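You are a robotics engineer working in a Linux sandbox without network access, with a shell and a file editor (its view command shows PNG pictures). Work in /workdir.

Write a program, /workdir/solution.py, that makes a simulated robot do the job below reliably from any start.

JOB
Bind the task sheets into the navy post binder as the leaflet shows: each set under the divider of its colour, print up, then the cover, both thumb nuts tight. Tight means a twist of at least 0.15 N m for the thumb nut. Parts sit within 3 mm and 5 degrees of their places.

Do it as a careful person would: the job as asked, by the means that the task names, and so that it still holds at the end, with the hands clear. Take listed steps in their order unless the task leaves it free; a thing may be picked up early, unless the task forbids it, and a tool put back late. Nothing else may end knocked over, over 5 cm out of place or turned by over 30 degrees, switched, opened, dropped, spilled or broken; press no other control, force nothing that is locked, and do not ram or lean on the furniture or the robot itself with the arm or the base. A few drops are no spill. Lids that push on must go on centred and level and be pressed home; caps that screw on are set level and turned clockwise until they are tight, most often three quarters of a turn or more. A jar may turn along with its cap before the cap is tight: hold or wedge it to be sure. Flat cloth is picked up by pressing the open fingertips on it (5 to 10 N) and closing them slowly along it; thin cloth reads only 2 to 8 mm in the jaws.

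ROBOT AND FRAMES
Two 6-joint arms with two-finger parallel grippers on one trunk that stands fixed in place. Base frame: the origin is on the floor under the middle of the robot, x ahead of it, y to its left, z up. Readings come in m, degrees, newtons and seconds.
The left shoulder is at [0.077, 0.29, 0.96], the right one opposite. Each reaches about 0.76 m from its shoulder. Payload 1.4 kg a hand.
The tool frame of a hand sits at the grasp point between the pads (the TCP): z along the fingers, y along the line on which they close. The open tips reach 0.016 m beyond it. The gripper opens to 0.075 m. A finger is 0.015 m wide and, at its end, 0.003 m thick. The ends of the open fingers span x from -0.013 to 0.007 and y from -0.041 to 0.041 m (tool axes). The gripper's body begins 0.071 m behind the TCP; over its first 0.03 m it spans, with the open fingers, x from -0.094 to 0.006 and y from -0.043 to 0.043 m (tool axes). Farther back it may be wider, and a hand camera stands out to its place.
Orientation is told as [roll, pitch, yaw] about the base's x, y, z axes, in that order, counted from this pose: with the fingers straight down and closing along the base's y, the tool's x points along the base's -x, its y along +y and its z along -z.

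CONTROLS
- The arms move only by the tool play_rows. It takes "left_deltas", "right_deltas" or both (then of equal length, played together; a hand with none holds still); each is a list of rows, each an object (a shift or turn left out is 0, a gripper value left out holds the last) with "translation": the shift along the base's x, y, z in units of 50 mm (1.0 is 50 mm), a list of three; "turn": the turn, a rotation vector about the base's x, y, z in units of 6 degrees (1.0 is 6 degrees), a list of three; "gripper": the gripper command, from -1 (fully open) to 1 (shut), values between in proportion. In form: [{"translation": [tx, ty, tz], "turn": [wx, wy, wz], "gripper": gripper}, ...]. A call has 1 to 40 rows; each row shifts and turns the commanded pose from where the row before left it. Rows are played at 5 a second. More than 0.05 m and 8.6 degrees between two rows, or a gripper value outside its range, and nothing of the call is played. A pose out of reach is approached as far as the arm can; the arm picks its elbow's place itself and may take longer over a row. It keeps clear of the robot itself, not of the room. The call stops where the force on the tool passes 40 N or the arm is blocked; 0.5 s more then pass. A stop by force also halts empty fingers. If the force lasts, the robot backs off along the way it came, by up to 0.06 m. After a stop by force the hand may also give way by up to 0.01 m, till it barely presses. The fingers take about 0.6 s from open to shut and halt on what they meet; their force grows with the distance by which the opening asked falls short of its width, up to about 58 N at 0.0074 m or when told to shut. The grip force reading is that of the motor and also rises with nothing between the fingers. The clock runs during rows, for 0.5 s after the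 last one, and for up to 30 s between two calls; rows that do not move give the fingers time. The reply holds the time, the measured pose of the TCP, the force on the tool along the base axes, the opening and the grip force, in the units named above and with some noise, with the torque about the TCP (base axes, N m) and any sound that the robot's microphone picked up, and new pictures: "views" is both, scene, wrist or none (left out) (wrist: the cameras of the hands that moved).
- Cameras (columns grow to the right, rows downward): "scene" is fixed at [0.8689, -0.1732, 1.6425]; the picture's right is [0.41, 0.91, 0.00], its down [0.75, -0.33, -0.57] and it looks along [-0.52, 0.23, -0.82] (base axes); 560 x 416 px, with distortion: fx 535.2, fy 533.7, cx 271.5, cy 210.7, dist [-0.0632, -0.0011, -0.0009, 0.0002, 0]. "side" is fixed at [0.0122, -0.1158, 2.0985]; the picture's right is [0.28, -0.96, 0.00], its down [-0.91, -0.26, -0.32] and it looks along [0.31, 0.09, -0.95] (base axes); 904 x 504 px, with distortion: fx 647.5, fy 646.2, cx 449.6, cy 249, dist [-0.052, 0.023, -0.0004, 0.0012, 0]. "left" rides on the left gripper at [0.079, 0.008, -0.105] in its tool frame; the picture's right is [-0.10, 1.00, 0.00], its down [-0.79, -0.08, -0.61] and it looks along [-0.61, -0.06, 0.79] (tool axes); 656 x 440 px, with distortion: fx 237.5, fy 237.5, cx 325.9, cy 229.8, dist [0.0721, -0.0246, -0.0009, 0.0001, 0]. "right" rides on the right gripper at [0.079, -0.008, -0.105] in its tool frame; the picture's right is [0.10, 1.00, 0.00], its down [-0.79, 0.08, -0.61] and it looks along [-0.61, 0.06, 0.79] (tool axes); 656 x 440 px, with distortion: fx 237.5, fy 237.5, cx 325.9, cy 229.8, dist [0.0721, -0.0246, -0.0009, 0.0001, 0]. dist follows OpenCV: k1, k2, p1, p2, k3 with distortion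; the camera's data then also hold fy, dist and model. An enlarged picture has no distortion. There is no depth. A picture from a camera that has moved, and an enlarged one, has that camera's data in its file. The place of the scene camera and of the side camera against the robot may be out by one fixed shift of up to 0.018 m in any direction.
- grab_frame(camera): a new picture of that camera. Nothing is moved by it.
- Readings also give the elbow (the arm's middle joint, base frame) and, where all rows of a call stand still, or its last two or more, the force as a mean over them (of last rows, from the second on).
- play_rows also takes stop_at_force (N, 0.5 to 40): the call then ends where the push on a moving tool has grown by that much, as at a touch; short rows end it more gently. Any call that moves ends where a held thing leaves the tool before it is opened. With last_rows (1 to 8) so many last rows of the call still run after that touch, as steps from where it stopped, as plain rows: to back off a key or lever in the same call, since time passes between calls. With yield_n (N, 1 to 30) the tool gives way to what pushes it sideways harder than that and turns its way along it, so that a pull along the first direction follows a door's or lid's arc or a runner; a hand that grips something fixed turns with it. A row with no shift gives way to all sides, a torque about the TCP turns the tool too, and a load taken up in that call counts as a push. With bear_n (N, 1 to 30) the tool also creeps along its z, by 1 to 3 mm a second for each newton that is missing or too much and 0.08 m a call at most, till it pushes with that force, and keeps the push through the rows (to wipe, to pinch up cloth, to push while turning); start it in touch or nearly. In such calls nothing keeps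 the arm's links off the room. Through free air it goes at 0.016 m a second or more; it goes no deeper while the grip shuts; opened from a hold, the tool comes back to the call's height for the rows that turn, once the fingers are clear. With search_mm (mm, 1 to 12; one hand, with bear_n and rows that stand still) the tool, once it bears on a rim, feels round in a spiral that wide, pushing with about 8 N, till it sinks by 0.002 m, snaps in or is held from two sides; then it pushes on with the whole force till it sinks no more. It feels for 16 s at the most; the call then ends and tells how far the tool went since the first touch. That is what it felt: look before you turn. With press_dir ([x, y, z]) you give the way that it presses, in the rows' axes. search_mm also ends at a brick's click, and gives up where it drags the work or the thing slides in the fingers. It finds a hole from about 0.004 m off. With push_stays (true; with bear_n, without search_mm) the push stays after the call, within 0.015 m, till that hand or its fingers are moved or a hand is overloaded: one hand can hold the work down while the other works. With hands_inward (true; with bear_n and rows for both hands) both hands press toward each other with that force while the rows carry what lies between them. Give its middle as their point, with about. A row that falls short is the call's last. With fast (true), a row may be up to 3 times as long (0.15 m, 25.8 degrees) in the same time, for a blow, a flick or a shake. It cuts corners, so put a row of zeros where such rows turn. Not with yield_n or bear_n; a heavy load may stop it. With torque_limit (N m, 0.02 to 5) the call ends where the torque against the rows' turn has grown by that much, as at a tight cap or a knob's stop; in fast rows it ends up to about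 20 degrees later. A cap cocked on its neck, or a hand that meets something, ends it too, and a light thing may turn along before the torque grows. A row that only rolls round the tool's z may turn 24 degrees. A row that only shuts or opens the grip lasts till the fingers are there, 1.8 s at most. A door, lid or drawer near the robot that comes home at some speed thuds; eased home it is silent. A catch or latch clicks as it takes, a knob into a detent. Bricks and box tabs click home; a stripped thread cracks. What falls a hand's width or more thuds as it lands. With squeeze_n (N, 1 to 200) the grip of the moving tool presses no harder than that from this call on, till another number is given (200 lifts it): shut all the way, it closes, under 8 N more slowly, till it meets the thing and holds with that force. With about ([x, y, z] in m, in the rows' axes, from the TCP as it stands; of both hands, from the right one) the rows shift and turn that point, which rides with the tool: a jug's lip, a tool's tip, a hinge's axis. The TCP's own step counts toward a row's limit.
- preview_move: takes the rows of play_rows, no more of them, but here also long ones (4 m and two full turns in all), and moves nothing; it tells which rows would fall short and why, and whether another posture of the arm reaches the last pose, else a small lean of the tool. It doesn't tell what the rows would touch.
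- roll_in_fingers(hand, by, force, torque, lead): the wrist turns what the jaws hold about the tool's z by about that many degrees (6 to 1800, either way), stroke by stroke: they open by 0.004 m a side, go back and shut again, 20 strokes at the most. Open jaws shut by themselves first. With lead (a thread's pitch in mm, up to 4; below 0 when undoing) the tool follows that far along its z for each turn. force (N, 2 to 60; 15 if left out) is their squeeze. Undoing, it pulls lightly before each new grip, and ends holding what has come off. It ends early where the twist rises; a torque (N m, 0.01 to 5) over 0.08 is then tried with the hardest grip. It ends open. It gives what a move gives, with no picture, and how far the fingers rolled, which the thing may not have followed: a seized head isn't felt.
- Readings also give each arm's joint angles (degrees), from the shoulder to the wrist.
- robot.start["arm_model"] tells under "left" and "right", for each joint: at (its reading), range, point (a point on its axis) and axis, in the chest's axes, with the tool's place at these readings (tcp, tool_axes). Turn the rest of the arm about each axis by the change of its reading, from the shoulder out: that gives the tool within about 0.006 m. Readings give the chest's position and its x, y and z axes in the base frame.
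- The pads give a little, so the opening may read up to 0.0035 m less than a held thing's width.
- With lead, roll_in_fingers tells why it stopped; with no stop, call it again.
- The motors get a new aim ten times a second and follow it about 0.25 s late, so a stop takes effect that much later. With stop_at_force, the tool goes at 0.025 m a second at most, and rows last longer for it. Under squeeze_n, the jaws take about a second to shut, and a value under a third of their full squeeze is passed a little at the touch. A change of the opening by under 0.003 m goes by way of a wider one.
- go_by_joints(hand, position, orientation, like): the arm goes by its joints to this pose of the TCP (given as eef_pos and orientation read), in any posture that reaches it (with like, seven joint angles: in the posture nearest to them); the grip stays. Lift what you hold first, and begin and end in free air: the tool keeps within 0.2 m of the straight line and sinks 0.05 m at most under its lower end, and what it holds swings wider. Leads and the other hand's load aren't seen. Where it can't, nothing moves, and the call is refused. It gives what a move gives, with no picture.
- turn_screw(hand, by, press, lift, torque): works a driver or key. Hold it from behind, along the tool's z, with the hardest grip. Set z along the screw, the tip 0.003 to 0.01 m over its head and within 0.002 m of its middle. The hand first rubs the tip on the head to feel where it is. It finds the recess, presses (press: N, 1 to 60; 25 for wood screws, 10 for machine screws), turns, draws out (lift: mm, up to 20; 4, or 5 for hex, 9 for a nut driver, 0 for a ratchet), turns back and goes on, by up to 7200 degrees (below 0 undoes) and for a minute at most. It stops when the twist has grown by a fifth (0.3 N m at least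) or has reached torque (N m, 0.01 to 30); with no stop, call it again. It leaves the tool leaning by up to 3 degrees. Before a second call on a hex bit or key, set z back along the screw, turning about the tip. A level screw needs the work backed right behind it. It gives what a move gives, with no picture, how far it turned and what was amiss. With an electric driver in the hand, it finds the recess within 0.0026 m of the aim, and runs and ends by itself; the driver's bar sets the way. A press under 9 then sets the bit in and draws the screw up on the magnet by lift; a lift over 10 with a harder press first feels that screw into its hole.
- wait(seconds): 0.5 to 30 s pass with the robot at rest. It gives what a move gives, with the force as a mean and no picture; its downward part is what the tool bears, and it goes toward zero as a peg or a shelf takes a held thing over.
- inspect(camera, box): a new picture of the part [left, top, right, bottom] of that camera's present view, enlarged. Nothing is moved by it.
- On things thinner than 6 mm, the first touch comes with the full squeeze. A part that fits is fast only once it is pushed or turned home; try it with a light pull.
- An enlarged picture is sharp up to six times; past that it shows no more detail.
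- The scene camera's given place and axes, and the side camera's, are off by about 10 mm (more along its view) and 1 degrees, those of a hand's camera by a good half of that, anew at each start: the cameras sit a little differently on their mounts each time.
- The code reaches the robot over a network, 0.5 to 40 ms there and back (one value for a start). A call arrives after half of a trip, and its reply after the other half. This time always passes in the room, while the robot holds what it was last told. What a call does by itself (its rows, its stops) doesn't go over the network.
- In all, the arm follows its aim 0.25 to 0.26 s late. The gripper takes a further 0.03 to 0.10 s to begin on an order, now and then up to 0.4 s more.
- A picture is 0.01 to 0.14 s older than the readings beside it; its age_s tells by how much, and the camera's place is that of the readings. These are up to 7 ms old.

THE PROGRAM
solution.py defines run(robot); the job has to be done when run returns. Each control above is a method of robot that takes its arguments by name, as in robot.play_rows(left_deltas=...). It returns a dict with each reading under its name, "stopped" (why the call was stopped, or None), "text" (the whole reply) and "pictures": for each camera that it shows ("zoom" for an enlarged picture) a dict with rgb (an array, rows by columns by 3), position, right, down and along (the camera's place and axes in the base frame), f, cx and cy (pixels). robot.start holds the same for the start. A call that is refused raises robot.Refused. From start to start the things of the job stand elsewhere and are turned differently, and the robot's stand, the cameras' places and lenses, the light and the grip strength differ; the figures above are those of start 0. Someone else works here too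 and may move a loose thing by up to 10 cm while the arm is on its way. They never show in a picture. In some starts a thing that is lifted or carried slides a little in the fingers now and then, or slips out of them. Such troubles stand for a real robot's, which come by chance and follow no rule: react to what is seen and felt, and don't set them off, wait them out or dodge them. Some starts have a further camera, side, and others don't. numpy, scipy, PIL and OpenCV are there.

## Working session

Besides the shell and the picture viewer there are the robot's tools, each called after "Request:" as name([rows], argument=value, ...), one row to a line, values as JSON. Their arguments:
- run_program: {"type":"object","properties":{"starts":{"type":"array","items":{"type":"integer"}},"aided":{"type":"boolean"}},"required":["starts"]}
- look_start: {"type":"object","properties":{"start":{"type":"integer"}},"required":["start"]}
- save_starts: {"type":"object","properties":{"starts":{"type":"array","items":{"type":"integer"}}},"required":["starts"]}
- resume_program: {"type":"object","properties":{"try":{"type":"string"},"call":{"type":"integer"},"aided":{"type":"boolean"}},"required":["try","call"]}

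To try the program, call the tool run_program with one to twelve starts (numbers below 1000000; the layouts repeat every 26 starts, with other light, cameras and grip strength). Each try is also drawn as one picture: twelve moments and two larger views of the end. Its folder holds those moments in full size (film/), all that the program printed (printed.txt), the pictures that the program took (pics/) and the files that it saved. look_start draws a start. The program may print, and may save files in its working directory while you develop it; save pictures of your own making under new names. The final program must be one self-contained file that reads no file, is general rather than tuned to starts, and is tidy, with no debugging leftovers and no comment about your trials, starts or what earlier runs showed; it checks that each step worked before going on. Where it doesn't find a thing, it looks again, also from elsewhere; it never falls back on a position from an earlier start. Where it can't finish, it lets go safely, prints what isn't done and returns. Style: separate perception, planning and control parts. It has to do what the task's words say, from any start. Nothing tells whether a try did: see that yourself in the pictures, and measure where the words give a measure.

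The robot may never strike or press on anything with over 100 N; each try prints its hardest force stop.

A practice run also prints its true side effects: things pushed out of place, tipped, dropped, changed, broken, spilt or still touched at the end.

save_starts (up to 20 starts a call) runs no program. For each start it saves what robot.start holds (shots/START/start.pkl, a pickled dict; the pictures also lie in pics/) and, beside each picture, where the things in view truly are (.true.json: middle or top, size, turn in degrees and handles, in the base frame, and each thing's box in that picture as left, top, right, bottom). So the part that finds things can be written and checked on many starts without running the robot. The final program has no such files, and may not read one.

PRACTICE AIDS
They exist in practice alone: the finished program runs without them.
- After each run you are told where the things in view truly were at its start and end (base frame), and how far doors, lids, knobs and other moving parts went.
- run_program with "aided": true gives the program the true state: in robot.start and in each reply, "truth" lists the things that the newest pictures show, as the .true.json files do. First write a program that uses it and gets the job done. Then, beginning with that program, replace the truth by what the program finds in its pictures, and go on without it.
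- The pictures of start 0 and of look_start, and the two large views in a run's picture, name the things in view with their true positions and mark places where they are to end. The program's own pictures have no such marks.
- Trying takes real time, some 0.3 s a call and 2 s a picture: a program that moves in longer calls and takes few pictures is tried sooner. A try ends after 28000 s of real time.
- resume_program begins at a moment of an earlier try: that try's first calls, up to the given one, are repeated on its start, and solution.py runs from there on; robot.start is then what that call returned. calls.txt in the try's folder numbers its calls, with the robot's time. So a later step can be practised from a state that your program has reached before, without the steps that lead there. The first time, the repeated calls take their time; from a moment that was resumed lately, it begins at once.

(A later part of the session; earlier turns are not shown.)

```bash
cd /workdir && cat dev/src/45_eyes.py dev/src/50_plan.py
```

```text
class Eyes:
    """Takes pictures and brings what they show into the belief."""

    def __init__(self, robot, scene):
        self.robot, self.scene, self.belief = robot, scene, scene.belief
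        self.fixed = [camera for camera in robot.start["pictures"] if camera not in HANDS]
        self.wood = {camera: desk_tint(Picture(data), self.place_of(camera))
                     for camera, data in robot.start["pictures"].items()}

    def place_of(self, camera):
        return self.scene.pose(f"{camera} camera")

    def look(self, camera, *details):
        """A picture, followed by an enlargement for each set of points in the base frame that is in view."""
        reply = self.robot.grab_frame(camera=camera)
        if "left_eef_pos" in reply:
            self.belief.take_readings(reply)
        wide = Picture(reply["pictures"][camera], self.wood[camera])
        return [wide] + [zoom for points in details for zoom in self.enlarge(camera, wide, points)]

    def enlarge(self, camera, wide, points):
        """A list with an enlargement round some points, empty if they are out of view."""
        seen = move(inverse(self.place_of(camera)), points)
        pixels = wide.project(seen)
        middle, half = (pixels.max(0) + pixels.min(0)) / 2, (pixels.max(0) - pixels.min(0)) / 2
        if seen[:, 2].min() < 0.02 or not wide.contains(middle, 0):
            return []
        half = wide.size / 2 * np.clip((2 * half / wide.size).max(), 1 / 6, 0.8)
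        middle = np.clip(middle, half, wide.size - half)
        box = np.rint(np.r_[middle - half, middle + half]).astype(int).tolist()
        return [Picture(self.robot.inspect(camera=camera, box=box)["pictures"]["zoom"], self.wood[camera])]

    def round_posts(self, back=0.0):
        """The region to enlarge for the posts' tips and the holes of a sheet that is held so far back."""
        return move(self.scene.pose("binder"), grid([-0.022, 0.02 + back], [-0.052, 0.052], [0.02, 0.045 + back / 2]))

    def round_nut(self, name):
        return self.scene.pose(name)[:3, 3] + grid(*[[-0.022, 0.022]] * 3)

    def screen(self, camera, without=(), margin=0.0):
        scene, back = self.scene, inverse(self.place_of(camera))
        solids = scene.solids(without=("desk", "rear", "unseen", "beam", *without)) + [(np.eye(4), BEAM_SLAB)]
        solids += [(scene.pose(name), box) for name in scene.held.values()
                   if name and name not in without for box in scene.boxes(name)]
        centres, radii = map(np.concatenate, zip(*(scene.balls(h, camera=h != camera, load=False) for h in HANDS)))
        return Screen([(back @ pose, (low - margin, high + margin)) for pose, (low, high) in solids],
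                      move(back, centres), radii + 2 * MM)

    # ----- things where they are expected -----

    def fit(self, camera, name, shape, pictures, without=()):
        guess, doubt = self.scene.pose(name, f"{camera} camera"), 2 * self.belief.doubt(name, f"{camera} camera")
        screen = Screen([]) if name == camera else self.screen(camera, (name, *without))
        fit = fit_shape(pictures[:1], shape, guess, doubt, screen)
        if len(pictures) > 1:
            if fit.share > 0.6 and fit.count > 80:
                guess, doubt = fit.pose, np.linalg.inv(np.linalg.inv(doubt) + fit.information / 16)
            fit = fit_shape(pictures, shape, guess, doubt, screen)
        return fit

    def measure(self, camera, name, shape, pictures, without=(), share=0.6, count=40):
        """Fit a thing where it is expected, and tell if it is there."""
        fit = self.fit(camera, name, shape, pictures, without)
        seen = fit.share >= share and fit.count >= count
        if seen:
            self.belief.observe(name, f"{camera} camera", fit.pose, fit.information)
        return seen

    def fingers(self, hand):
        """Learn from the open fingers how the camera sits on its hand."""
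        tips = move(self.scene.pose(hand), grid([-0.025, 0.015], [-0.055, 0.055], [-0.015, 0.025]))
        return self.measure(hand, hand, finger_shape(self.belief.opening[hand]), self.look(hand, tips), share=0.75)

    def sorter(self, hand, pictures):
        sheets = self.scene.filed
        return self.measure(hand, "sorter", sorter_shape(sheets), pictures, [s.name for s in sheets], 0.55, 100)

    def sheet(self, hand, sheet, pictures):
        share = 0.6 if sheet in self.scene.filed else 0.75
        return self.measure(hand, sheet.name, sheet_shape(sheet), pictures, share=share, count=80)

    def carried_sheet(self, hand, sheet, pictures, slide):
        """Measure the sheet in the other hand, which may have slid by about so much, or by far more."""
        scene, holder = self.scene, OTHER[hand]
        self.belief.loosen(sheet.name, spread((slide, slide, 0.7 * MM), (0.5 * DEG, 0.5 * DEG, slide / 0.08)))
        if self.sheet(hand, sheet, pictures):
            return True
        pose = scene.pose(sheet.name)
        pad = shift(*move(scene.pose(holder, sheet.name), [0, 0, TIP_Z / 2]))
        slides = grid(*[np.arange(-0.048, 0.05, 0.012)] * 2, np.arange(-40, 41, 8) * DEG)
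        middles = [pose @ pad @ shift(x, y, 0) @ turn(0, 0, yaw) @ inverse(pad) @ sheet.middle for x, y, yaw in slides]
        _, middle = search_paint(pictures[0], self.place_of(hand), self.screen(hand, [sheet.name]), sheet_paint(sheet),
                                 middles, spread((5 * MM, 5 * MM, 2 * MM), (0.5 * DEG, 0.5 * DEG, 3 * DEG)), rounds=8)
        self.belief.place(sheet.name, inverse(scene.pose(holder)) @ middle @ inverse(sheet.middle),
                          spread(5 * MM, 2.5 * DEG), holder)
        if self.sheet(hand, sheet, pictures):
            return True
        self.belief.place(sheet.name, inverse(scene.pose(holder)) @ pose, spread(5 * MM, 2.5 * DEG), holder)
        return False

    def top_sheet(self, hand, pictures):
        index = self.scene.bound - 1
        return self.measure(hand, SHEETS[index].name, bound_shape(index), pictures, ["binder"], count=70)

    def binder(self, hand, pictures, posts=True):
        """Measure the binder; once the cover hides its plate, by way of the cover."""
        count = self.scene.bound
        if count < len(SHEETS):
            return self.measure(hand, "binder", binder_shape(count, posts=posts), pictures, count=80)
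        self.belief.loosen(SHEETS[-1].name, spread((0.2 * MM, 0.2 * MM, 0), (0, 0, 0.1 * DEG)))
        return self.top_sheet(hand, pictures)

    def posts(self, hand, pictures):
        return self.measure(hand, "binder", binder_shape(self.scene.bound, plate=False), pictures, count=25)

    def nut(self, hand, name, pictures=None):
        pictures = pictures or self.look(hand, self.round_nut(name))
        return self.measure(hand, name, nut_shape, pictures, share=0.68, count=50)

    # ----- things anywhere on the desk -----

    def spot(self, camera, name, picture):
        """The sorter, the binder or a fallen sheet by its colours: how well it fits, and the pose of its middle."""
        scene, sigmas, rounds = self.scene, spread((0.015, 0.012, 0), (0, 0, 8 * DEG)), 5
        if name == "sorter":
            paint, without = sorter_paint(scene.filed), [sheet.name for sheet in scene.filed]
            places = grid(np.arange(0.28, 0.62, 0.03), np.arange(-0.4, 0.3, 0.02), np.arange(-24, 25, 12) * DEG)
        elif name == "binder":
            paint, without = binder_paint(scene.bound), list(scene.screwed.values())
            places = grid(np.arange(0.24, 0.64, 0.04), np.arange(-0.3, 0.7, 0.04), np.arange(0, 360, 20) * DEG)
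        else:
            paint, without = sheet_paint(SHEET_NAMED[name]), ["binder", "sorter"]
            places = grid(np.arange(scene.front + 0.03, scene.back - 0.04, 0.03), np.arange(-0.5, 0.7, 0.03),
                          np.arange(0, 180, 20) * DEG)
            sigmas, rounds = spread(0.012, (7 * DEG, 7 * DEG, 6 * DEG)), 20
        return search_paint(picture, self.place_of(camera), self.screen(camera, (name, *without)), paint,
                            [on_desk(*place) for place in places], sigmas, rounds)

    def hint(self, name):
        """Where the fixed cameras see the middle of the sorter, the binder or a fallen sheet, or None."""
        score, pose = max((self.spot(camera, name, self.look(camera)[0]) for camera in self.fixed),
                          key=lambda pair: pair[0])
        return pose[:3, 3] if score > 0.25 else None

    def settle_on(self, hand, name, pose):
        """Start a thing afresh at a pose that a hand's camera has just seen roughly."""
        seen = inverse(self.place_of(hand)) @ pose
        self.belief.place(name, pose, lying(0.05, 15 * DEG))
        self.belief.observe(name, f"{hand} camera", seen, np.diag(spread(0.012, 5 * DEG) ** -2.0))

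    def find_sorter(self, hand):
        pictures = self.look(hand)
        score, pose = self.spot(hand, "sorter", pictures[0])
        if score < 0.3:
            return False
        self.settle_on(hand, "sorter", pose)
        for sheet in self.scene.filed:
            if not self.scene.knows(sheet.name):
                self.belief.place(sheet.name, sheet.in_sorter, IN_SLOT, "sorter")
        return self.sorter(hand, pictures)

    def find_binder(self, hand):
        """Find the plate, then see at which of its two long edges the posts stand."""
        pictures, scene = self.look(hand), self.scene
        score, pose = self.spot(hand, "binder", pictures[0])
        if score < 0.3:
            return False
        ways = []
        for side in (0, np.pi):
            self.settle_on(hand, "binder", pose @ turn(0, 0, side) @ inverse(PLATE_MIDDLE))
            if self.binder(hand, pictures, posts=False):
                zooms = self.enlarge(hand, pictures[0], self.round_posts())
                fits = [self.fit(hand, "binder", binder_shape(scene.bound, plate=False), zooms or pictures)]
                fits += [self.fit(hand, name, nut_shape, zooms or pictures) for name in scene.screwed.values()]
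                ways.append((max(fit.strength * (fit.count > 20) for fit in fits), scene.pose("binder"), zooms))
        ways.sort(key=lambda way: -way[0])
        if not ways or ways[0][0] < max([0.5] + [way[0] + 0.2 for way in ways[1:]]):
            return False
        self.settle_on(hand, "binder", ways[0][1])
        return self.binder(hand, pictures + ways[0][2])

    def find_fallen(self, hand, sheet):
        """Find a fallen sheet, then see at which edge its holes are and whether its print shows."""
        pictures, camera = self.look(hand), self.place_of(hand)
        score, middle = self.spot(hand, sheet.name, pictures[0])
        if score < 0.25:
            return False
        screen = self.screen(hand, [sheet.name, "binder", "sorter"])
        if print_share(pictures[0], sheet, inverse(camera) @ middle @ inverse(sheet.middle), screen) < 0.004:
            middle = middle @ turn(np.pi, 0, 0)
        fits = [fit_shape(pictures, sheet_shape(sheet), inverse(camera) @ middle @ turn(0, 0, side) @ inverse(sheet.middle),
                          np.diag(spread(6 * MM, 3 * DEG) ** 2), screen) for side in (0, np.pi)]
        worse, fit = sorted(fits, key=lambda fit: fit.strength)
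        if fit.share < 0.75 or fit.count < 200 or fit.strength < worse.strength + 0.05:
            return False
        self.belief.place(sheet.name, camera @ fit.pose, spread(0.03, 10 * DEG))
        self.belief.observe(sheet.name, f"{hand} camera", fit.pose, fit.information)
        self.scene.fallen = [sheet]
        return True

    def nut_spots(self, camera, picture):
        """Where a picture shows what may be a nut that is not known yet."""
        scene = self.scene
        spots = spot_nuts(picture, self.place_of(camera), self.screen(camera, ["binder"], -2 * MM),
                          ((scene.front - 0.03, -0.55), (scene.back + 0.04, 0.7)))
        known = [scene.pose(name)[:3, 3] for name in scene.nuts]
        apart = 0.02 if camera in HANDS else 0.045
        return [(score, point) for score, point in spots
                if score > 0.52 and all(np.linalg.norm((point - other)[:2]) > apart for other in known)]

    def find_nuts(self, hand, wide, tries=3, near=None):
        """Take up to so many close looks at what may be nuts. Notes those that are, and yields their names."""
        spots = self.nut_spots(hand, wide)
        if near is not None:
            spots.sort(key=lambda spot: 4 * min(0.06, np.linalg.norm((spot[1] - near)[:2])) - spot[0])
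        for _, point in spots[:tries]:
            camera = self.place_of(hand)
            eye, bore = camera[:3, 3], point + [0, 0, NUT_HEIGHT / 2]
            pictures = self.enlarge(hand, wide, point + grid(*[[-0.022, 0.022]] * 3)) or [wide]
            screen, fits = self.screen(hand, ["binder", "sorter"]), []
            for posture, height, handicap in nut_postures():
                axis = posture[:3, 2] * np.sign(posture[2, 2]) * NUT_HEIGHT / 2
                level = self.scene.support(point) + height + axis[2]
                pose = shift(*eye + (bore - eye) * (level - eye[2]) / (bore[2] - eye[2]) - axis) @ posture
                fit = fit_shape(pictures, nut_shape, inverse(camera) @ pose,
                                np.diag(spread(3 * MM, (6 * DEG, 6 * DEG, 0)) ** 2), screen)
                fits.append((fit.share - handicap if fit.count > 60 else 0, fit))
            share, fit = max(fits, key=lambda pair: pair[0])
            if share > 0.7:
                names = (f"thumb nut {i}" for i in itertools.count(1))
                name = next(name for name in names if name not in self.scene.nuts)
                self.belief.place(name, camera @ fit.pose, spread(0.015, (10 * DEG, 10 * DEG, 0)))
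                self.belief.observe(name, f"{hand} camera", fit.pose, fit.information)
                self.scene.nuts.append(name)
                yield name

    def desk(self, hand, picture):
        middle = self.scene.pose("sorter")[0, 3]
        return desk_span(picture, self.place_of(hand), self.screen(hand, margin=0.012), middle)


# =============================================================================================
# Planning
# =============================================================================================

JOINT_MARGIN = np.array([4, 4, 14, 4, 12, 4]) * DEG
TRANSIT_CLEARANCE = 20 * MM
ARM_GAP = 15 * MM       # the arms keep this much farther from each other than from things


def upright(x, y, z, yaw=0.0, tilt=0.0, lean=0.0):
    """A tool pose with the fingers down, tilted away from its camera's side, leant to the left, then turned."""
    return shift(x, y, z) @ turn(0, 0, yaw) @ turn(lean, 0, 0) @ FINGERS_DOWN @ turn(0, -tilt, 0)


class Room:
    """The free room of one arm, as the scene stands now. Joint angles are true ones."""

    def __init__(self, scene, hand, without=(), opening=None, empty=False, alone=False):
        self.arm = scene.belief.arms[hand]
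        self.here = scene.belief.true_joints(hand)
        self.error = self.here - scene.belief.joints[hand]
        self.opening = scene.belief.opening[hand] if opening is None else opening
        self.load = None if empty else scene.load(hand)
        self.solids = scene.solids(without)
        self.other = None if alone else scene.balls(OTHER[hand])
        self.front, self.margin = scene.front, JOINT_MARGIN

    def slack(self, joints):
        return self.arm.slack(joints - self.error, self.margin)

    def clearance(self, joints):
        centres, radii = arm_balls(self.arm, joints, self.opening, self.load)
        gap = np.min([(box_distance(centres, pose, box) - radii).min(-1) for pose, box in self.solids], 0)
        if self.other is not None:
            gap = np.minimum(gap, ball_gap(centres, radii, *self.other) - ARM_GAP)
        if self.load is not None:
            load = centres[..., -len(self.load):, :]
            apart = np.linalg.norm(load[..., None, :] - centres[..., None, :6, :], axis=-1)
            over_desk = load[..., 0].mean(-1) - self.front - 0.01
            gap = np.minimum(gap, np.minimum((apart - radii[:6]).min((-1, -2)), over_desk))
        return gap

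    def reach(self, pose, near=None, clearance=None):
        """Joint angles for a tool pose, or None if it is out of reach or has less than that clearance."""
        joints = self.arm.solve(pose, near)
        if joints is None or self.slack(joints) < 0 or (clearance is not None and self.clearance(joints) < clearance):
            return None
        return joints

    def line(self, poses, near=None, clearance=None):
        """Joint angles along straight ways through poses, or None."""
        path = [self.reach(poses[0], near)]
        for start, end in zip(poses, poses[1:]):
            step = to_step(inverse(start) @ end)
            count = int(max(np.linalg.norm(step[:3]) / 0.012, np.linalg.norm(step[3:]) / (5 * DEG))) + 1
            for i in range(1, count + 1):
                if path[-1] is not None:
                    path.append(self.reach(between(start, end, i / count), path[-1]))
        if path[-1] is None or (clearance is not None and self.clearance(np.array(path)).min() < clearance):
            return None

    def route(self, goal):
        """A way through free air to the goal's joint angles: straight if it can be, else by random trees."""
        ends = np.array([self.here, goal])
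        at_ends, slack = self.clearance(ends) - 2 * MM, min(0.0, self.slack(ends).min() - 1e-3)

        def free(a, b):
            steps = np.linspace(a, b, int(np.abs(b - a).max() / (2 * DEG)) + 2)
            for part in (steps[::-4], steps):
                eased = (at_ends + 0.06 * np.linalg.norm(part[:, None] - ends, axis=2)).min(1)
                if (self.clearance(part) < np.minimum(TRANSIT_CLEARANCE, eased)).any():
                    return False
            return self.slack(b) >= slack

        if free(*ends):
            return ends
        rng = np.random.default_rng(0)
        trees = [[(ends[0], None)], [(ends[1], None)]]
        for attempt in range(1500):
            aim = ends[0] + rng.random() * (ends[1] - ends[0]) + rng.normal(size=6) * rng.uniform(8, 35) * DEG
            own, other = trees[attempt % 2], trees[1 - attempt % 2]
            parent = min(own, key=lambda node: np.linalg.norm(node[0] - aim))
            step = aim - parent[0]
            joints = parent[0] + step * min(1.0, 25 * DEG / np.linalg.norm(step))
            if not free(parent[0], joints):
                continue
            own.append((joints, parent))
            partner = min(other, key=lambda node: np.linalg.norm(node[0] - joints))
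            if free(joints, partner[0]):
                path = branch(own[-1])[::-1] + branch(partner)
                return shortened(path if attempt % 2 == 0 else path[::-1], free)
        raise Trouble("no free way for the arm")


def ball_gap(centres, radii, other_centres, other_radii):
    squares = (np.square(centres).sum(-1)[..., None] + np.square(other_centres).sum(-1)
               - 2 * centres @ other_centres.T)
    return (np.sqrt(np.maximum(squares, 0)) - radii[:, None] - other_radii).min((-1, -2))


def branch(node):
    return [node[0]] + (branch(node[1]) if node[1] else [])


def shortened(path, free):
    for _ in range(2):
        points = [a + (b - a) * share for a, b in zip(path, path[1:]) for share in (0, 0.5)] + [path[-1]]
        path, at = [points[0]], 0
        while at < len(points) - 1:
            at = next((i for i in range(len(points) - 1, at + 1, -1) if free(points[at], points[i])), at + 1)
            path.append(points[at])


GAZE = unit(np.array([0.0, -0.32, 1.0]))     # in a hand camera's frame: clear of the fingers


def viewpoints(scene, hand, point, distance=0.27, yaws=(0, -25, 25, -50, 50, -75, 75), tilts=(0, 12, 24, 36)):
    """Joint angles, the likeliest first, at which a hand's camera has a point in view above the fingers."""
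    room = Room(scene, hand)
    in_tool = move(scene.pose(f"{hand} camera", hand), distance * GAZE)
    for yaw, tilt in sorted(itertools.product(yaws, tilts), key=lambda pair: abs(pair[0] - yaws[0]) + 2 * pair[1]):
        joints = room.reach(upright(*point, yaw * DEG, tilt * DEG) @ shift(*-in_tool), clearance=TRANSIT_CLEARANCE)
        if joints is not None:
            yield joints
```

```bash
cd /workdir && cat dev/src/55_task.py dev/src/60_ctl.py
```

```text
SHEET_OPENING = 0.016
SHEET_PITCH = 8 * DEG      # the fore edge rides higher than the holes, for the gripper's body to clear the desk


def sheet_grasp(sheet, tilt=30 * DEG, along=-0.04, depth=0.006):
    """The tool's pose in a sheet's frame: on the fore edge, pointing at the sheet's middle."""
    square = frame(np.array([[0.0, 0.0, -1.0], [-1.0, 0.0, 0.0], [0.0, 1.0, 0.0]]))
    return shift(sheet.fore - depth, along, 0) @ square @ turn(0, -tilt, 0)


def sheet_exit(scene):
    """Tool poses that take the carried sheet, within its own plane, to where it is free of the sorter."""
    room, tool, sorter = Room(scene, "right", alone=True), scene.pose("right"), scene.pose("sorter")
    first = shift(0, 0, 0.04) @ tool
    ways = grid([0.08, 0.12, 0.16, 0.18, 0.2], [0.0, 0.03, 0.06, 0.09], np.array([0, -10, -20, 10]) * DEG)
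    for up, back, swing in sorted(ways, key=lambda way: way[0] + way[1] + 0.15 * abs(way[2])):
        end = shift(*tool[:3, 3] + [0, 0, up] - back * sorter[:3, 0]) @ turn(*swing * sorter[:3, 1]) @ frame(tool[:3, :3])
        joints = room.reach(end, room.here, TRANSIT_CLEARANCE)
        if joints is None:
            continue
        load = move(end, room.load[:, :3]) + np.array([0.03, 0.06, 0.09])[:, None, None] * sorter[:3, 1]
        if (min(box_distance(load, *solid).min() for solid in room.solids) > TRANSIT_CLEARANCE
                and room.line([first, end], room.here) is not None):
            return first, end
    raise Trouble("the sheet has no way out of the sorter")


def over_posts(height, back=0.0):
    """A carried sheet's pose in the binder's frame, with its holes so high over the desk."""
    return shift(back, 0, height) @ turn(0, -SHEET_PITCH, 0)


def filing_ease(room, binder):
    """Below zero if the right arm cannot lay sheets into a binder that stands so."""
    ease, joints = np.inf, None
    for sheet, height, back in ((SHEETS[0], 0.028, 0), (SHEETS[-1], 0.028, 0.05), (SHEETS[0], 0.07, 0.04)):
        joints = room.arm.solve(binder @ over_posts(height, back) @ sheet_grasp(sheet), joints)
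        if joints is None:
            return -1.0
        ease = min(ease, room.slack(joints) / (10 * DEG), (room.clearance(joints) - 0.008) / 0.025)
    return ease


def filing_room(scene):
    return Room(scene, "right", without=("desk", "binder"), opening=0.01, empty=True, alone=True)


def binder_suits(scene):
    binder = scene.pose("binder")
    return filing_ease(filing_room(scene), binder) > 0.1 and plate_gap(scene, [binder @ PLATE_MIDDLE])[0] > 0


def plate_gap(scene, middles):
    """For poses of the plate's middle: its least distance from the things on the desk and from the desk's edge."""
    half = (PLATE[1] - PLATE[0]) / 2
    rim = np.array([p for p in grid(np.linspace(-1, 1, 12), np.linspace(-1, 1, 15), [1.0]) if np.abs(p[:2]).max() == 1])
    points = np.array([move(pose, rim * half) for pose in middles])
    gaps = [box_distance(points, *solid).min(1) for solid in scene.solids(without=("desk", "binder"))]
    return np.min(gaps + [np.array([pose[0, 3] for pose in middles]) - scene.front - 0.08], 0)


def binder_way(scene):
    """Poses along which the binder's middle gets to a place that suits the right arm."""
    start, room = scene.pose("binder") @ PLATE_MIDDLE, filing_room(scene)
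    middle = (scene.front + scene.back) / 2
    places = []
    for x, y, yaw in grid(middle + np.array([-0.04, -0.02, 0, 0.02]), np.arange(0.26, 0.47, 0.04),
                          np.arange(-120, -59, 15) * DEG):
        place = on_desk(x, y, yaw)
        ease = min(filing_ease(room, place @ inverse(PLATE_MIDDLE)), (plate_gap(scene, [place])[0] - 0.01) / 0.02, 1)
        places.append((ease - 0.1 * abs(wrap(yaw - yaw_of(start))) - abs(x - middle) - 0.5 * abs(y - 0.38), place))
    ease, goal = max(places, key=lambda pair: pair[0])
    ways = []
    for x, y, laps in grid(middle + np.array([-0.05, -0.025, 0]), np.arange(0.2, 0.47, 0.05), [0, 1]):
        angle = wrap(yaw_of(goal) - yaw_of(start))
        angle -= laps * np.sign(angle) * 2 * np.pi
        for early, late in ((0, 1), (0.5, 0.5), (0, 0.5)):
            stops = np.array([[*start[:2, 3], 0], [x, y, early * angle], [x, y, late * angle], [*goal[:2, 3], angle]])
            steps = [a + (b - a) * share for a, b in zip(stops, stops[1:])
                     for share in np.linspace(0, 1, int(np.linalg.norm((b - a) * [1, 1, 0.12]) / 0.015) + 2)[1:]]
            way = [on_desk(sx, sy, yaw_of(start) + yaw) for sx, sy, yaw in steps]
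            ways.append((len(way) + 400 * np.maximum(0, 0.012 - plate_gap(scene, way)).sum(), way))
    return min(ways, key=lambda pair: pair[0])[1]


POST_OPENING = 0.026


def post_stroke(scene, way):
    """The grasp of a post, in the binder's frame, that gets farthest along a way, and how many steps it gets."""
    room, binder = Room(scene, "left", without=("desk", "binder"), opening=POST_OPENING), scene.pose("binder")
    best = (0, 0, None)
    for post, yaw, tilt in itertools.product(POSTS, np.arange(-120, 121, 20) * DEG, np.array([0, 15, 30]) * DEG):
        height = min(stack_top(scene.bound) + 0.008 + 0.008 * np.sin(tilt), POST_TOP - 0.006)
        pose = upright(*move(binder, post + [0, 0, height]), yaw, tilt) @ shift(0, 0, -TIP_Z)
        joints = room.reach(pose, clearance=0.008)
        if joints is None or room.reach(shift(0, 0, 0.07) @ pose, joints, 0.008) is None:
            continue
        grasp, path = inverse(binder) @ pose, []
        for middle in way:
            joints = room.reach(middle @ inverse(PLATE_MIDDLE) @ grasp, joints)
            if joints is None:
                break
            path.append(joints)
        if path:
            gaps = room.clearance(np.array(path))
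            steps = int(np.argmax(np.r_[gaps < 0.008, True]))
            merit = steps - tilt / (10 * DEG) + min(1, room.slack(np.array(path)).min() / (10 * DEG))
            if steps and (best[2] is None or merit > best[0]):
                best = (merit, steps, grasp)
    return best[2], best[1]


NUT_OPENING = 0.042
STROKE_OPENING = 0.035
NUT_APPROACH = 0.05
STROKE_TILT = np.arctan(ROLL_AXIS_X / WRIST_Z)     # the wrist stands still over the nut while the hand turns


def nut_grasp(yaw, tilt=0.0):
    """The tool's pose in a nut's frame, with the fingertips a little past the middle of its wheel."""
    return upright(0, 0, (NUT_HEIGHT - NUT_WHEEL) / 2, yaw, tilt) @ shift(0, 0, 0.0035 - TIP_Z)


def nut_ease(room, pose):
    """Below zero if a hand cannot come down to a tool pose at a nut."""
    joints = room.reach(shift(0, 0, 0.006) @ pose)
    above = None if joints is None else room.reach(pose @ shift(0, 0, -NUT_APPROACH), joints)
    if above is None:
        return -1.0
    path = np.linspace(joints, above, 4)
    return min(1.0, (room.clearance(path).min() - 0.002) / 0.005, room.slack(path).min() / (8 * DEG))


def fit_to_screw(grasp):
    """Whether a nut that is held so can be set on a post in view of the hand's camera."""
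    return grasp[2, 2] < -0.8 and grasp[2, 0] < 0.15 and abs(grasp[2, 1]) < 0.2


def nut_pick(scene, name):
    """The hand that is to take a nut and its grasp, or None."""
    nut, picks = scene.pose(name), []
    for hand in HANDS:
        room = Room(scene, hand, without=[name], opening=NUT_OPENING, alone=True)
        for yaw, tilt in grid(np.arange(0, 360, 15) * DEG, np.array([0, 15, 30, 45, -20, -40]) * DEG):
            grasp = nut_grasp(yaw, tilt)
            pose = nut @ grasp
            if pose[2, 2] < -0.65 and abs(pose[2, 1]) < 0.25 and (ease := nut_ease(room, pose)) > -0.6:
                direct = hand == "left" and fit_to_screw(grasp) and ease > 0
                handy = STROKE_TILT if hand == "left" else 30 * DEG
                awkward = 2 * abs(tilt - handy) + 0.1 * abs(yaw_of(pose @ FINGERS_DOWN))
                picks.append((ease + 4 * min(ease, 0) + 2 * direct - awkward, hand, grasp))
    return max(picks, key=lambda pick: pick[0])[1:] if picks else None


def nut_stop(scene, hand, name):
    """A level, free place for a carried nut to be set down, from which the left hand can take it squarely."""
    room, grasp = Room(scene, hand, opening=NUT_OPENING, empty=True, alone=True), scene.pose(hand, name)
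    left = Room(scene, "left", opening=NUT_OPENING, empty=True, alone=True)
    around = grid([-0.018, 0, 0.018], [-0.018, 0, 0.018], [0.004])
    solids, stops = scene.solids(without=["desk"]), []
    for x, y in grid(scene.front + np.geomspace(0.02, 0.15, 8), np.arange(-0.09, 0.25, 0.03)):
        foot = np.array([x, y, scene.support([x, y, 0])])
        if (foot[2] > DESK_Z + 0.01 or any(scene.support(foot + offset) != foot[2] for offset in around)
                or min(box_distance(foot + around, *solid).min() for solid in solids) < 0.002):
            continue
        lies = shift(*foot) @ shift(0, 0, NUT_HEIGHT / 2)
        onward = max(nut_ease(left, lies @ nut_grasp(yaw * DEG, STROKE_TILT)) for yaw in (-60, -20, 20))
        for yaw in np.arange(-20, 101, 30) * DEG * (1 if hand == "right" else -1) if onward > 0 else ():
            place = lies @ turn(0, 0, yaw - yaw_of(grasp @ FINGERS_DOWN))
            ease = min(onward, nut_ease(room, place @ grasp))
            if ease > 0:
                stops.append((ease + min(x - scene.front, 0.06) / 0.05 - 30 * (foot[2] - DESK_Z), place))
    if not stops:
        raise Trouble("there is no place to set a nut down")
    return max(stops, key=lambda stop: stop[0])[1]


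def nut_on_post(post, height):
    """A nut's pose in the binder's frame, with its foot so high over a post's tip."""
    return shift(*POSTS[post]) @ shift(0, 0, POST_TOP + NUT_HEIGHT / 2 + height)


def nut_stroke(scene, name, nut, grasp, longest):
    """Angles about a nut's axis, falling, through which the left hand can turn it."""
    room = Room(scene, "left", without=("binder", "desk", name), opening=NUT_OPENING, empty=True)
    angles = np.arange(180, -180, -10) * DEG - yaw_of(nut @ grasp @ FINGERS_DOWN)
    runs, joints = [[]], None
    for angle in angles:
        joints = room.reach(nut @ turn(0, 0, angle) @ grasp, joints, clearance=0.012)
        if joints is None:
            runs.append([])
        else:
            runs[-1].append(angle)
    run = max(runs, key=len)
    if len(run) < 5:
        raise Trouble("the left hand has no room to turn the thumb nut")
    spare = max(0, len(run) - 1 - round(longest / (10 * DEG)))
    return run[spare // 2:len(run) - (spare + 1) // 2]


# =============================================================================================
# Control
# =============================================================================================

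ROW_SHIFT, ROW_TURN = 0.05, 6 * DEG     # the units of play_rows


class Hand:
    """Moves one arm to where the belief says it truly has to be."""

    def __init__(self, robot, scene, name):
        self.robot, self.scene, self.name = robot, scene, name
        self.belief, self.arm = scene.belief, scene.belief.arms[name]
        self.command = self.belief.joints[name].copy()   # the pose last commanded, as joint angles

    @property
    def pose(self):
        return self.belief.pose(self.name)

    @property
    def opening(self):
        return self.belief.opening[self.name]

    def room(self, **options):
        return Room(self.scene, self.name, **options)

    def play(self, rows, **options):
        """Returns why the rows were stopped, or None."""
        reply = self.robot.play_rows(**{f"{self.name}_deltas": rows}, **options)
        self.belief.take_readings(reply)
        if reply["stopped"]:
            self.rebase()
            load = self.scene.held[self.name]
            if load and "left the tool" in reply["stopped"]:
                self.scene.held[self.name] = None
                self.belief.hang(load, None, spread(0.05, 30 * DEG))
                raise Slipped(f"the {load} slipped out of the fingers")
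        return reply["stopped"]

    def rebase(self):
        self.command = self.belief.joints[self.name].copy()

    def follow(self, path, speed, keep_corners=False, **options):
        """Play a way in true joint angles, keeping the command's present lead. Returns why it stopped, or None."""
        motors = np.array([self.belief.joints[self.name]] + [self.belief.motor_joints(self.name, at) for at in path])
        poses = self.arm.forward(motors)
        steps = np.array([to_step(inverse(a) @ b) for a, b in zip(poses, poses[1:])])
        counts = 1e-6 + np.max([np.linalg.norm(steps[:, :3], axis=1) / (speed / 5),
                                np.linalg.norm(steps[:, 3:], axis=1) / (7.5 * DEG),
                                np.abs(np.diff(motors, axis=0)).max(1) / (speed * 25 * DEG)], 0)
        marks = np.r_[0, np.cumsum(np.ceil(counts) if keep_corners else counts)]
        samples = np.linspace(0, marks[-1], int(np.ceil(marks[-1])) + 1)
        commands = self.command - motors[0] + np.array([np.interp(samples, marks, joint) for joint in motors.T]).T
        poses = self.arm.forward(commands)
        rows = [{"translation": ((b[:3, 3] - a[:3, 3]) / ROW_SHIFT).tolist(),
                 "turn": (Rotation.from_matrix(b[:3, :3] @ a[:3, :3].T).as_rotvec() / ROW_TURN).tolist()}
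                for a, b in zip(poses, poses[1:])]
        self.command = commands[-1]
        for first in range(0, len(rows), 40):
            stopped = self.play(rows[first:first + 40], **options)
            if stopped:
                return stopped
        return None

    def travel(self, goal, path=None):
        """Go through free air to true joint angles."""
        stopped = self.follow((self.room().route(goal) if path is None else path)[1:], 0.18, keep_corners=True)
        if stopped or np.linalg.norm(self.pose[:3, 3] - self.arm.forward(goal)[:3, 3]) > 0.02:
            raise Trouble(f"the {self.name} arm did not get through: {stopped or 'it fell short'}")

    def go_to(self, pose):
        joints = self.room().reach(pose)
        if joints is None:
            raise Trouble(f"a pose is out of the {self.name} arm's reach")
        self.travel(joints)

    def try_slide(self, *poses, speed=0.06, **options):
        """Go straight through tool poses. Returns why it was stopped, or None."""
        room = self.room(alone=True)
        room.margin = np.full(6, 0.5 * DEG)
        path = room.line([self.pose, *poses], room.here)
        if path is None:
            raise Trouble(f"a pose is out of the {self.name} arm's reach")
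        return self.follow(path[1:], speed, **options)

    def slide(self, *poses, speed=0.06):
        stopped = self.try_slide(*poses, speed=speed)
        if stopped:
            raise Trouble(f"the {self.name} hand was {stopped}")

    def rise(self, height):
        """Go straight up, as far toward that height as the arm reaches."""
        for share in (1.0, 0.6, 0.3):
            if self.room(alone=True).reach(shift(0, 0, share * height) @ self.pose) is not None:
                return self.slide(shift(0, 0, share * height) @ self.pose, speed=0.08)

    def settle(self, pose, point=(0.0, 0.0, TIP_Z), within=0.5 * MM, tries=4):
        """Work off the lag of the joints until a point of the tool is where the pose puts it."""
        for _ in range(tries):
            miss = np.linalg.norm(move(self.pose, point) - move(pose, point))
            if miss < within and np.linalg.norm(to_step(inverse(pose) @ self.pose)[3:]) < 0.6 * DEG:
                return
            self.slide(pose)

    def open(self, opening):
        self.scene.held[self.name] = None
        if abs(self.opening - opening) > 1.5 * MM:
            self.play([{"gripper": float(np.clip(1 - 2 * opening / FULL_OPENING, -1, 1))}])

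    def shut(self, thinnest=-1.0, thickest=1.0):
        """Grip as hard as the hand can, and tell if what is between the fingers is that thick."""
        self.play([{"gripper": 1.0}], squeeze_n=200)
        return thinnest < self.opening < thickest

    def carry(self, name, sigmas):
        self.belief.hang(name, self.name, sigmas)
        self.scene.held[self.name] = name
```

```bash
cd /workdir && sed -n 1,300p dev/src/70_job.py
```

```text
# =============================================================================================
# The job
# =============================================================================================

REST = {"left": upright(0.30, 0.58, 1.03, tilt=15 * DEG), "right": upright(0.28, -0.42, 1.03, tilt=15 * DEG)}
TIGHTENING = 0.23   # N m at which a stroke ends; the job asks for 0.15


class Job:
    def __init__(self, robot):
        self.scene = Scene(robot.start)
        self.belief = self.scene.belief
        self.eyes = Eyes(robot, self.scene)
        self.hands = {name: Hand(robot, self.scene, name) for name in HANDS}
        self.left, self.right = self.hands["left"], self.hands["right"]
        self.tight = set()    # posts whose nut is tight

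    def do(self):
        self.persist(self.survey)
        for sheet in SHEETS:
            self.persist(self.bind_sheet, sheet, tries=6)
        self.rest(self.right)
        for post in (1, 0):
            self.persist(self.fasten, post, tries=6)
        self.persist(self.fasten, 1)

    def persist(self, step, *arguments, tries=3):
        for left in reversed(range(tries)):
            try:
                return step(*arguments)
            except Trouble as trouble:
                if not left:
                    raise
                print(f"Trying again: {trouble}.")
                self.back_off()

    def back_off(self):
        for hand in self.hands.values():
            if hand.room().clearance(hand.room().here) < TRANSIT_CLEARANCE:
                if not self.scene.held[hand.name]:
                    hand.open(hand.opening + 0.012)
                with suppress(Trouble):
                    hand.rise(0.04)

    def undone(self):
        return ([f"the {sheet.name} is not bound" for sheet in SHEETS[self.scene.bound:]]
                + [f"the nut of post {post + 1} is not tight" for post in (0, 1) if post not in self.tight])

    def finish(self):
        for hand in self.hands.values():
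            with suppress(Trouble):
                hand.rise(0.05)
            with suppress(Trouble):
                self.rest(hand)

    # ----- looking -----

    def rest(self, hand):
        if np.linalg.norm((hand.pose - REST[hand.name])[:3, 3]) > 0.02:
            hand.go_to(REST[hand.name])

    def look_at(self, hand, point, **options):
        """Bring a hand's camera to bear on a point, and tell if that could be done."""
        for joints in itertools.islice(viewpoints(self.scene, hand.name, point, **options), 3):
            try:
                path = hand.room().route(joints)
            except Trouble:
                continue
            hand.travel(joints, path)
            return True
        return False

    def find(self, hand, name):
        """Look for the sorter or the binder: from here, where the fixed cameras see it, then along the desk."""
        see = self.eyes.find_sorter if name == "sorter" else self.eyes.find_binder
        if see(hand.name):
            return
        side = 1 if hand is self.left else -1
        for yaw, y in ((0, 0.2), (30, 0.4), (-30, 0.0), (15, 0.3)):
            hint = self.eyes.hint(name)
            point = np.array([0.42, side * y, DESK_Z]) if hint is None else hint
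            if self.look_at(hand, point, distance=0.34, yaws=(yaw, yaw / 2, 0, -yaw)) and see(hand.name):
                return
        raise Trouble(f"the {name} is not to be found")

    def see_binder(self, *details):
        """Measure the binder with the left camera; if it is not where it was, find it and return False."""
        if self.eyes.binder("left", self.eyes.look("left", *details)):
            return True
        self.find(self.left, "binder")
        return False

    def survey(self):
        scene, eyes = self.scene, self.eyes
        for hand in HANDS:
            eyes.fingers(hand)
        self.find(self.left, "sorter")
        self.find(self.left, "binder")
        spans = []
        for yaw in (-40, 40):
            self.look_at(self.left, (scene.pose("binder") @ PLATE_MIDDLE)[:3, 3], yaws=(yaw, yaw / 2, 0))
            pictures = eyes.look("left", eyes.round_posts(0.02))
            if not eyes.binder("left", pictures):
                raise Trouble("the binder is not where it was")
            eyes.sorter("left", pictures[:1])
            spans.append(eyes.desk("left", pictures[0]))
            fronts, backs = ([span[i] for span in spans if span[i] is not None] for i in (0, 1))
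            scene.front = max(fronts, default=scene.pose("sorter")[0, 3] + SORTER_BASE[0][0] - 0.03)
            scene.back = min(backs, default=scene.pose("sorter")[0, 3] + SORTER_BASE[1][0] + 0.03)
            list(eyes.find_nuts("left", pictures[0], tries=2))
        eyes.fingers("left")
        for yaw in (0, 40):
            self.look_at(self.right, scene.pose("sorter")[:3, 3] + [0, -0.05, 0.1], yaws=(yaw, yaw / 2, 0))
            if not eyes.sorter("right", eyes.look("right")):
                self.find(self.right, "sorter")
        eyes.fingers("right")

    # ----- the binder -----

    def turn_binder(self):
        """Take the binder by a post and slide it to where the right hand can lay sheets into it."""
        hand, scene = self.left, self.scene
        if not scene.held["right"]:
            self.rest(self.right)
        way = binder_way(scene)
        while way:
            grasp, steps = post_stroke(scene, way)
            if grasp is None:
                raise Trouble("the binder's posts are out of reach")
            hand.open(POST_OPENING)
            hand.go_to(shift(0, 0, 0.07) @ scene.pose("binder") @ grasp)
            for height in (0.035, 0.0):
                if not self.see_binder():
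                    return
                hand.slide(shift(0, 0, height) @ scene.pose("binder") @ grasp)
            hand.settle(scene.pose("binder") @ grasp, within=1 * MM)
            if not hand.shut(2 * MM, 6.5 * MM):
                hand.open(POST_OPENING)
                hand.rise(0.07)
                self.find(hand, "binder")
                raise Trouble("the fingers missed the post")
            held = inverse(PLATE_MIDDLE) @ grasp
            stopped = hand.try_slide(*[shift(0, 0, 1.5 * MM) @ middle @ held for middle in way[:steps]], speed=0.1)
            binder = hand.pose @ inverse(grasp)
            self.belief.place("binder", on_desk(*binder[:2, 3], yaw_of(binder)), lying(0.008, 6 * DEG))
            hand.open(POST_OPENING)
            hand.rise(0.07)
            self.look_at(hand, (scene.pose("binder") @ PLATE_MIDDLE)[:3, 3])
            if not self.see_binder() or stopped:
                return
            way = way[steps:]

    def watch_posts(self):
        """See to it that the binder suits the right hand and that the left camera looks at its posts."""
        scene = self.scene
        for _ in range(6):
            if not binder_suits(scene):
                self.turn_binder()
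                continue
            posts = move(scene.pose("binder"), [0.02, 0.01, 0.03])
            if np.linalg.norm(move(self.eyes.place_of("left"), 0.3 * GAZE) - posts) < 0.025:
                return
            if self.look_at(self.left, posts, distance=0.3):
                self.see_binder(self.eyes.round_posts())
        raise Trouble("the binder does not get to a place where it can be filled")

    # ----- the sheets -----

    def bind_sheet(self, sheet):
        scene = self.scene
        if scene.bound > SHEETS.index(sheet):
            return self.flatten(sheet)
        if not scene.held["right"]:
            if sheet not in scene.filed:
                self.find_sheet(sheet)
            self.watch_posts()
            self.take_sheet(sheet)
        self.watch_posts()
        self.present_sheet(sheet)
        self.thread(sheet)
        self.release_sheet(sheet)
        self.flatten(sheet)

    def find_sheet(self, sheet):
        """Find a sheet that has fallen."""
        hand, scene = self.right, self.scene
        hand.open(SHEET_OPENING)
        self.belief.place(sheet.name, sheet.in_sorter, IN_SLOT + spread((2 * MM, 0.02, 2 * MM), 2 * DEG), "sorter")
        scene.filed.append(sheet)
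        self.look_at(hand, move(scene.pose(sheet.name), [0.1, 0, 0]))
        if not self.eyes.sheet("right", sheet, self.eyes.look("right")):
            scene.filed.remove(sheet)
            for camera in self.eyes.fixed + ["left"]:
                self.eyes.look(camera)
            raise RuntimeError(f"the {sheet.name} is lost")

    def take_sheet(self, sheet):
        hand, scene = self.right, self.scene
        grasp = sheet_grasp(sheet)
        hand.open(SHEET_OPENING)
        hand.go_to(shift(0, 0, 0.055) @ scene.pose(sheet.name) @ grasp)
        pictures = self.eyes.look("right")
        if not self.eyes.sorter("right", pictures):
            self.find(hand, "sorter")
            raise Trouble("the sorter is not where it was")
        self.eyes.sheet("right", sheet, pictures)
        hand.slide(shift(0, 0, 0.03) @ scene.pose(sheet.name) @ grasp)
        hand.slide(scene.pose(sheet.name) @ grasp)
        hand.settle(scene.pose(sheet.name) @ grasp, within=1.5 * MM)
        if not hand.shut(sheet.thickness - 1.7 * MM, sheet.thickness + 1.5 * MM):
            scene.filed.remove(sheet)
            raise Trouble(f"the fingers missed the {sheet.name}")
        hand.carry(sheet.name, spread((2 * MM, 2 * MM, 1 * MM), 2 * DEG))
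        scene.filed.remove(sheet)
        hand.slide(*sheet_exit(scene), speed=0.09)

    def present_sheet(self, sheet):
        """Bring the carried sheet under the left camera, and see how it sits in the fingers."""
        hand, scene = self.right, self.scene
        hand.go_to(scene.pose("binder") @ over_posts(0.065, 0.035) @ scene.pose("right", sheet.name))
        pictures = self.eyes.look("left", self.eyes.round_posts(0.035))
        for _ in range(3):
            self.belief.loosen(sheet.name, spread((7 * MM, 7 * MM, 0.5 * MM), (1 * DEG, 1 * DEG, 5 * DEG)))
            if self.eyes.sheet("left", sheet, pictures):
                break
        else:
            raise Trouble(f"the {sheet.name} is not seen in the hand")
        if not self.eyes.binder("left", pictures):
            self.find(self.left, "binder")
            raise Trouble("the binder is not where it was")

    def hole_miss(self, sheet):
        """Where the lower rims of a sheet's holes are from the posts' tips, in the binder's axes."""
        holes = move(self.scene.pose(sheet.name, "binder"), POSTS - [0, 0, sheet.thickness / 2])
        return holes - POSTS - [0, 0, POST_TOP]

    def steer(self, sheet, height, gain=1.0):
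        """Move the carried sheet's holes toward a place so high over the posts' tips."""
        aim = self.scene.pose("binder") @ over_posts(POST_TOP + sheet.thickness / 2 + height)
        self.right.slide(between(self.right.pose, aim @ self.scene.pose("right", sheet.name), gain))

    def see_holes(self, sheet):
        pictures = self.eyes.look("left", self.eyes.round_posts())
        for sigma in (0.7 * MM, 5 * MM):
            self.belief.loosen(sheet.name, spread((sigma, sigma, 0.7 * MM), (0.3 * DEG, 0.3 * DEG, sigma / 0.08)))
            if self.eyes.sheet("left", sheet, pictures):
                return pictures
        raise Trouble(f"the {sheet.name} is not seen in the hand")

    def thread(self, sheet):
        """Lower the carried sheet in small steps until both posts are through its holes."""
        for attempt in range(4):
            self.steer(sheet, 0.010)
            pictures = self.see_holes(sheet)
            if attempt:
                self.belief.loosen("binder", spread((1.5 * MM, 1.5 * MM, 0), (0, 0, 1 * DEG)))
                if not self.eyes.binder("left", pictures):
                    break
            pressed = 0
            for _ in range(26):
                miss = self.hole_miss(sheet)
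                aside, height = np.linalg.norm(miss[:, :2], axis=1).max(), miss[:, 2].mean()
                if height < -5.5 * MM or pressed > 9:
                    break
                sink = height > 4 * MM or aside < 0.9 * MM or height < -2 * MM
                pressed += bool(sink and height < 1.5 * MM)
                self.steer(sheet, height - 3 * MM * sink, gain=0.75)
            self.see_holes(sheet)
            miss = self.hole_miss(sheet)
            if miss[:, 2].max() < -2.5 * MM and np.abs(miss[:, :2]).max() < 4 * MM:
                return
            self.right.rise(0.012 + 0.004 * pressed)
        raise Trouble(f"the {sheet.name} does not go onto the posts")

    def release_sheet(self, sheet):
        hand, scene = self.right, self.scene
        hand.open(sheet.thickness + 0.008)
        self.belief.place(sheet.name, bound_pose(scene.bound), spread(1 * MM, 1 * DEG), "binder")
        self.belief.loosen("binder", spread((2 * MM, 2 * MM, 0), (0, 0, 1 * DEG)))
        scene.bound += 1
        hand.slide(shift(*scene.pose("binder")[:3, :3] @ [0.05, 0, 0.004]) @ hand.pose, speed=0.04)
        hand.rise(0.03)

    def flatten(self, sheet):
        """See that the last sheet lies flat on the posts, and press it down if it hangs."""
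        scene, place = self.scene, bound_pose(self.scene.bound - 1)
        for attempt in range(4):
            self.watch_posts()
            pictures = self.eyes.look("left", self.eyes.round_posts())
            self.belief.place(sheet.name, place, spread((1 * MM, 1 * MM, 6 * MM), (1 * DEG, 3 * DEG, 1 * DEG)), "binder")
            seen = self.eyes.top_sheet("left", pictures)
            self.eyes.posts("left", pictures) if sheet is SHEETS[-1] else self.eyes.binder("left", pictures)
            miss = move(scene.pose(sheet.name, "binder"), POSTS) - move(place, POSTS)
            if not seen:
                self.find(self.left, "binder")
            elif np.abs(miss[:, :2]).max() < 3 * MM and miss[:, 2].mean() < (3.2 + attempt) * MM:
                return self.belief.place(sheet.name, place, spread((0.5 * MM, 0.5 * MM, 0.3 * MM), 0.2 * DEG), "binder")
            else:
                self.press_stack()
        raise Trouble(f"the {sheet.name} does not lie flat on the posts")
```

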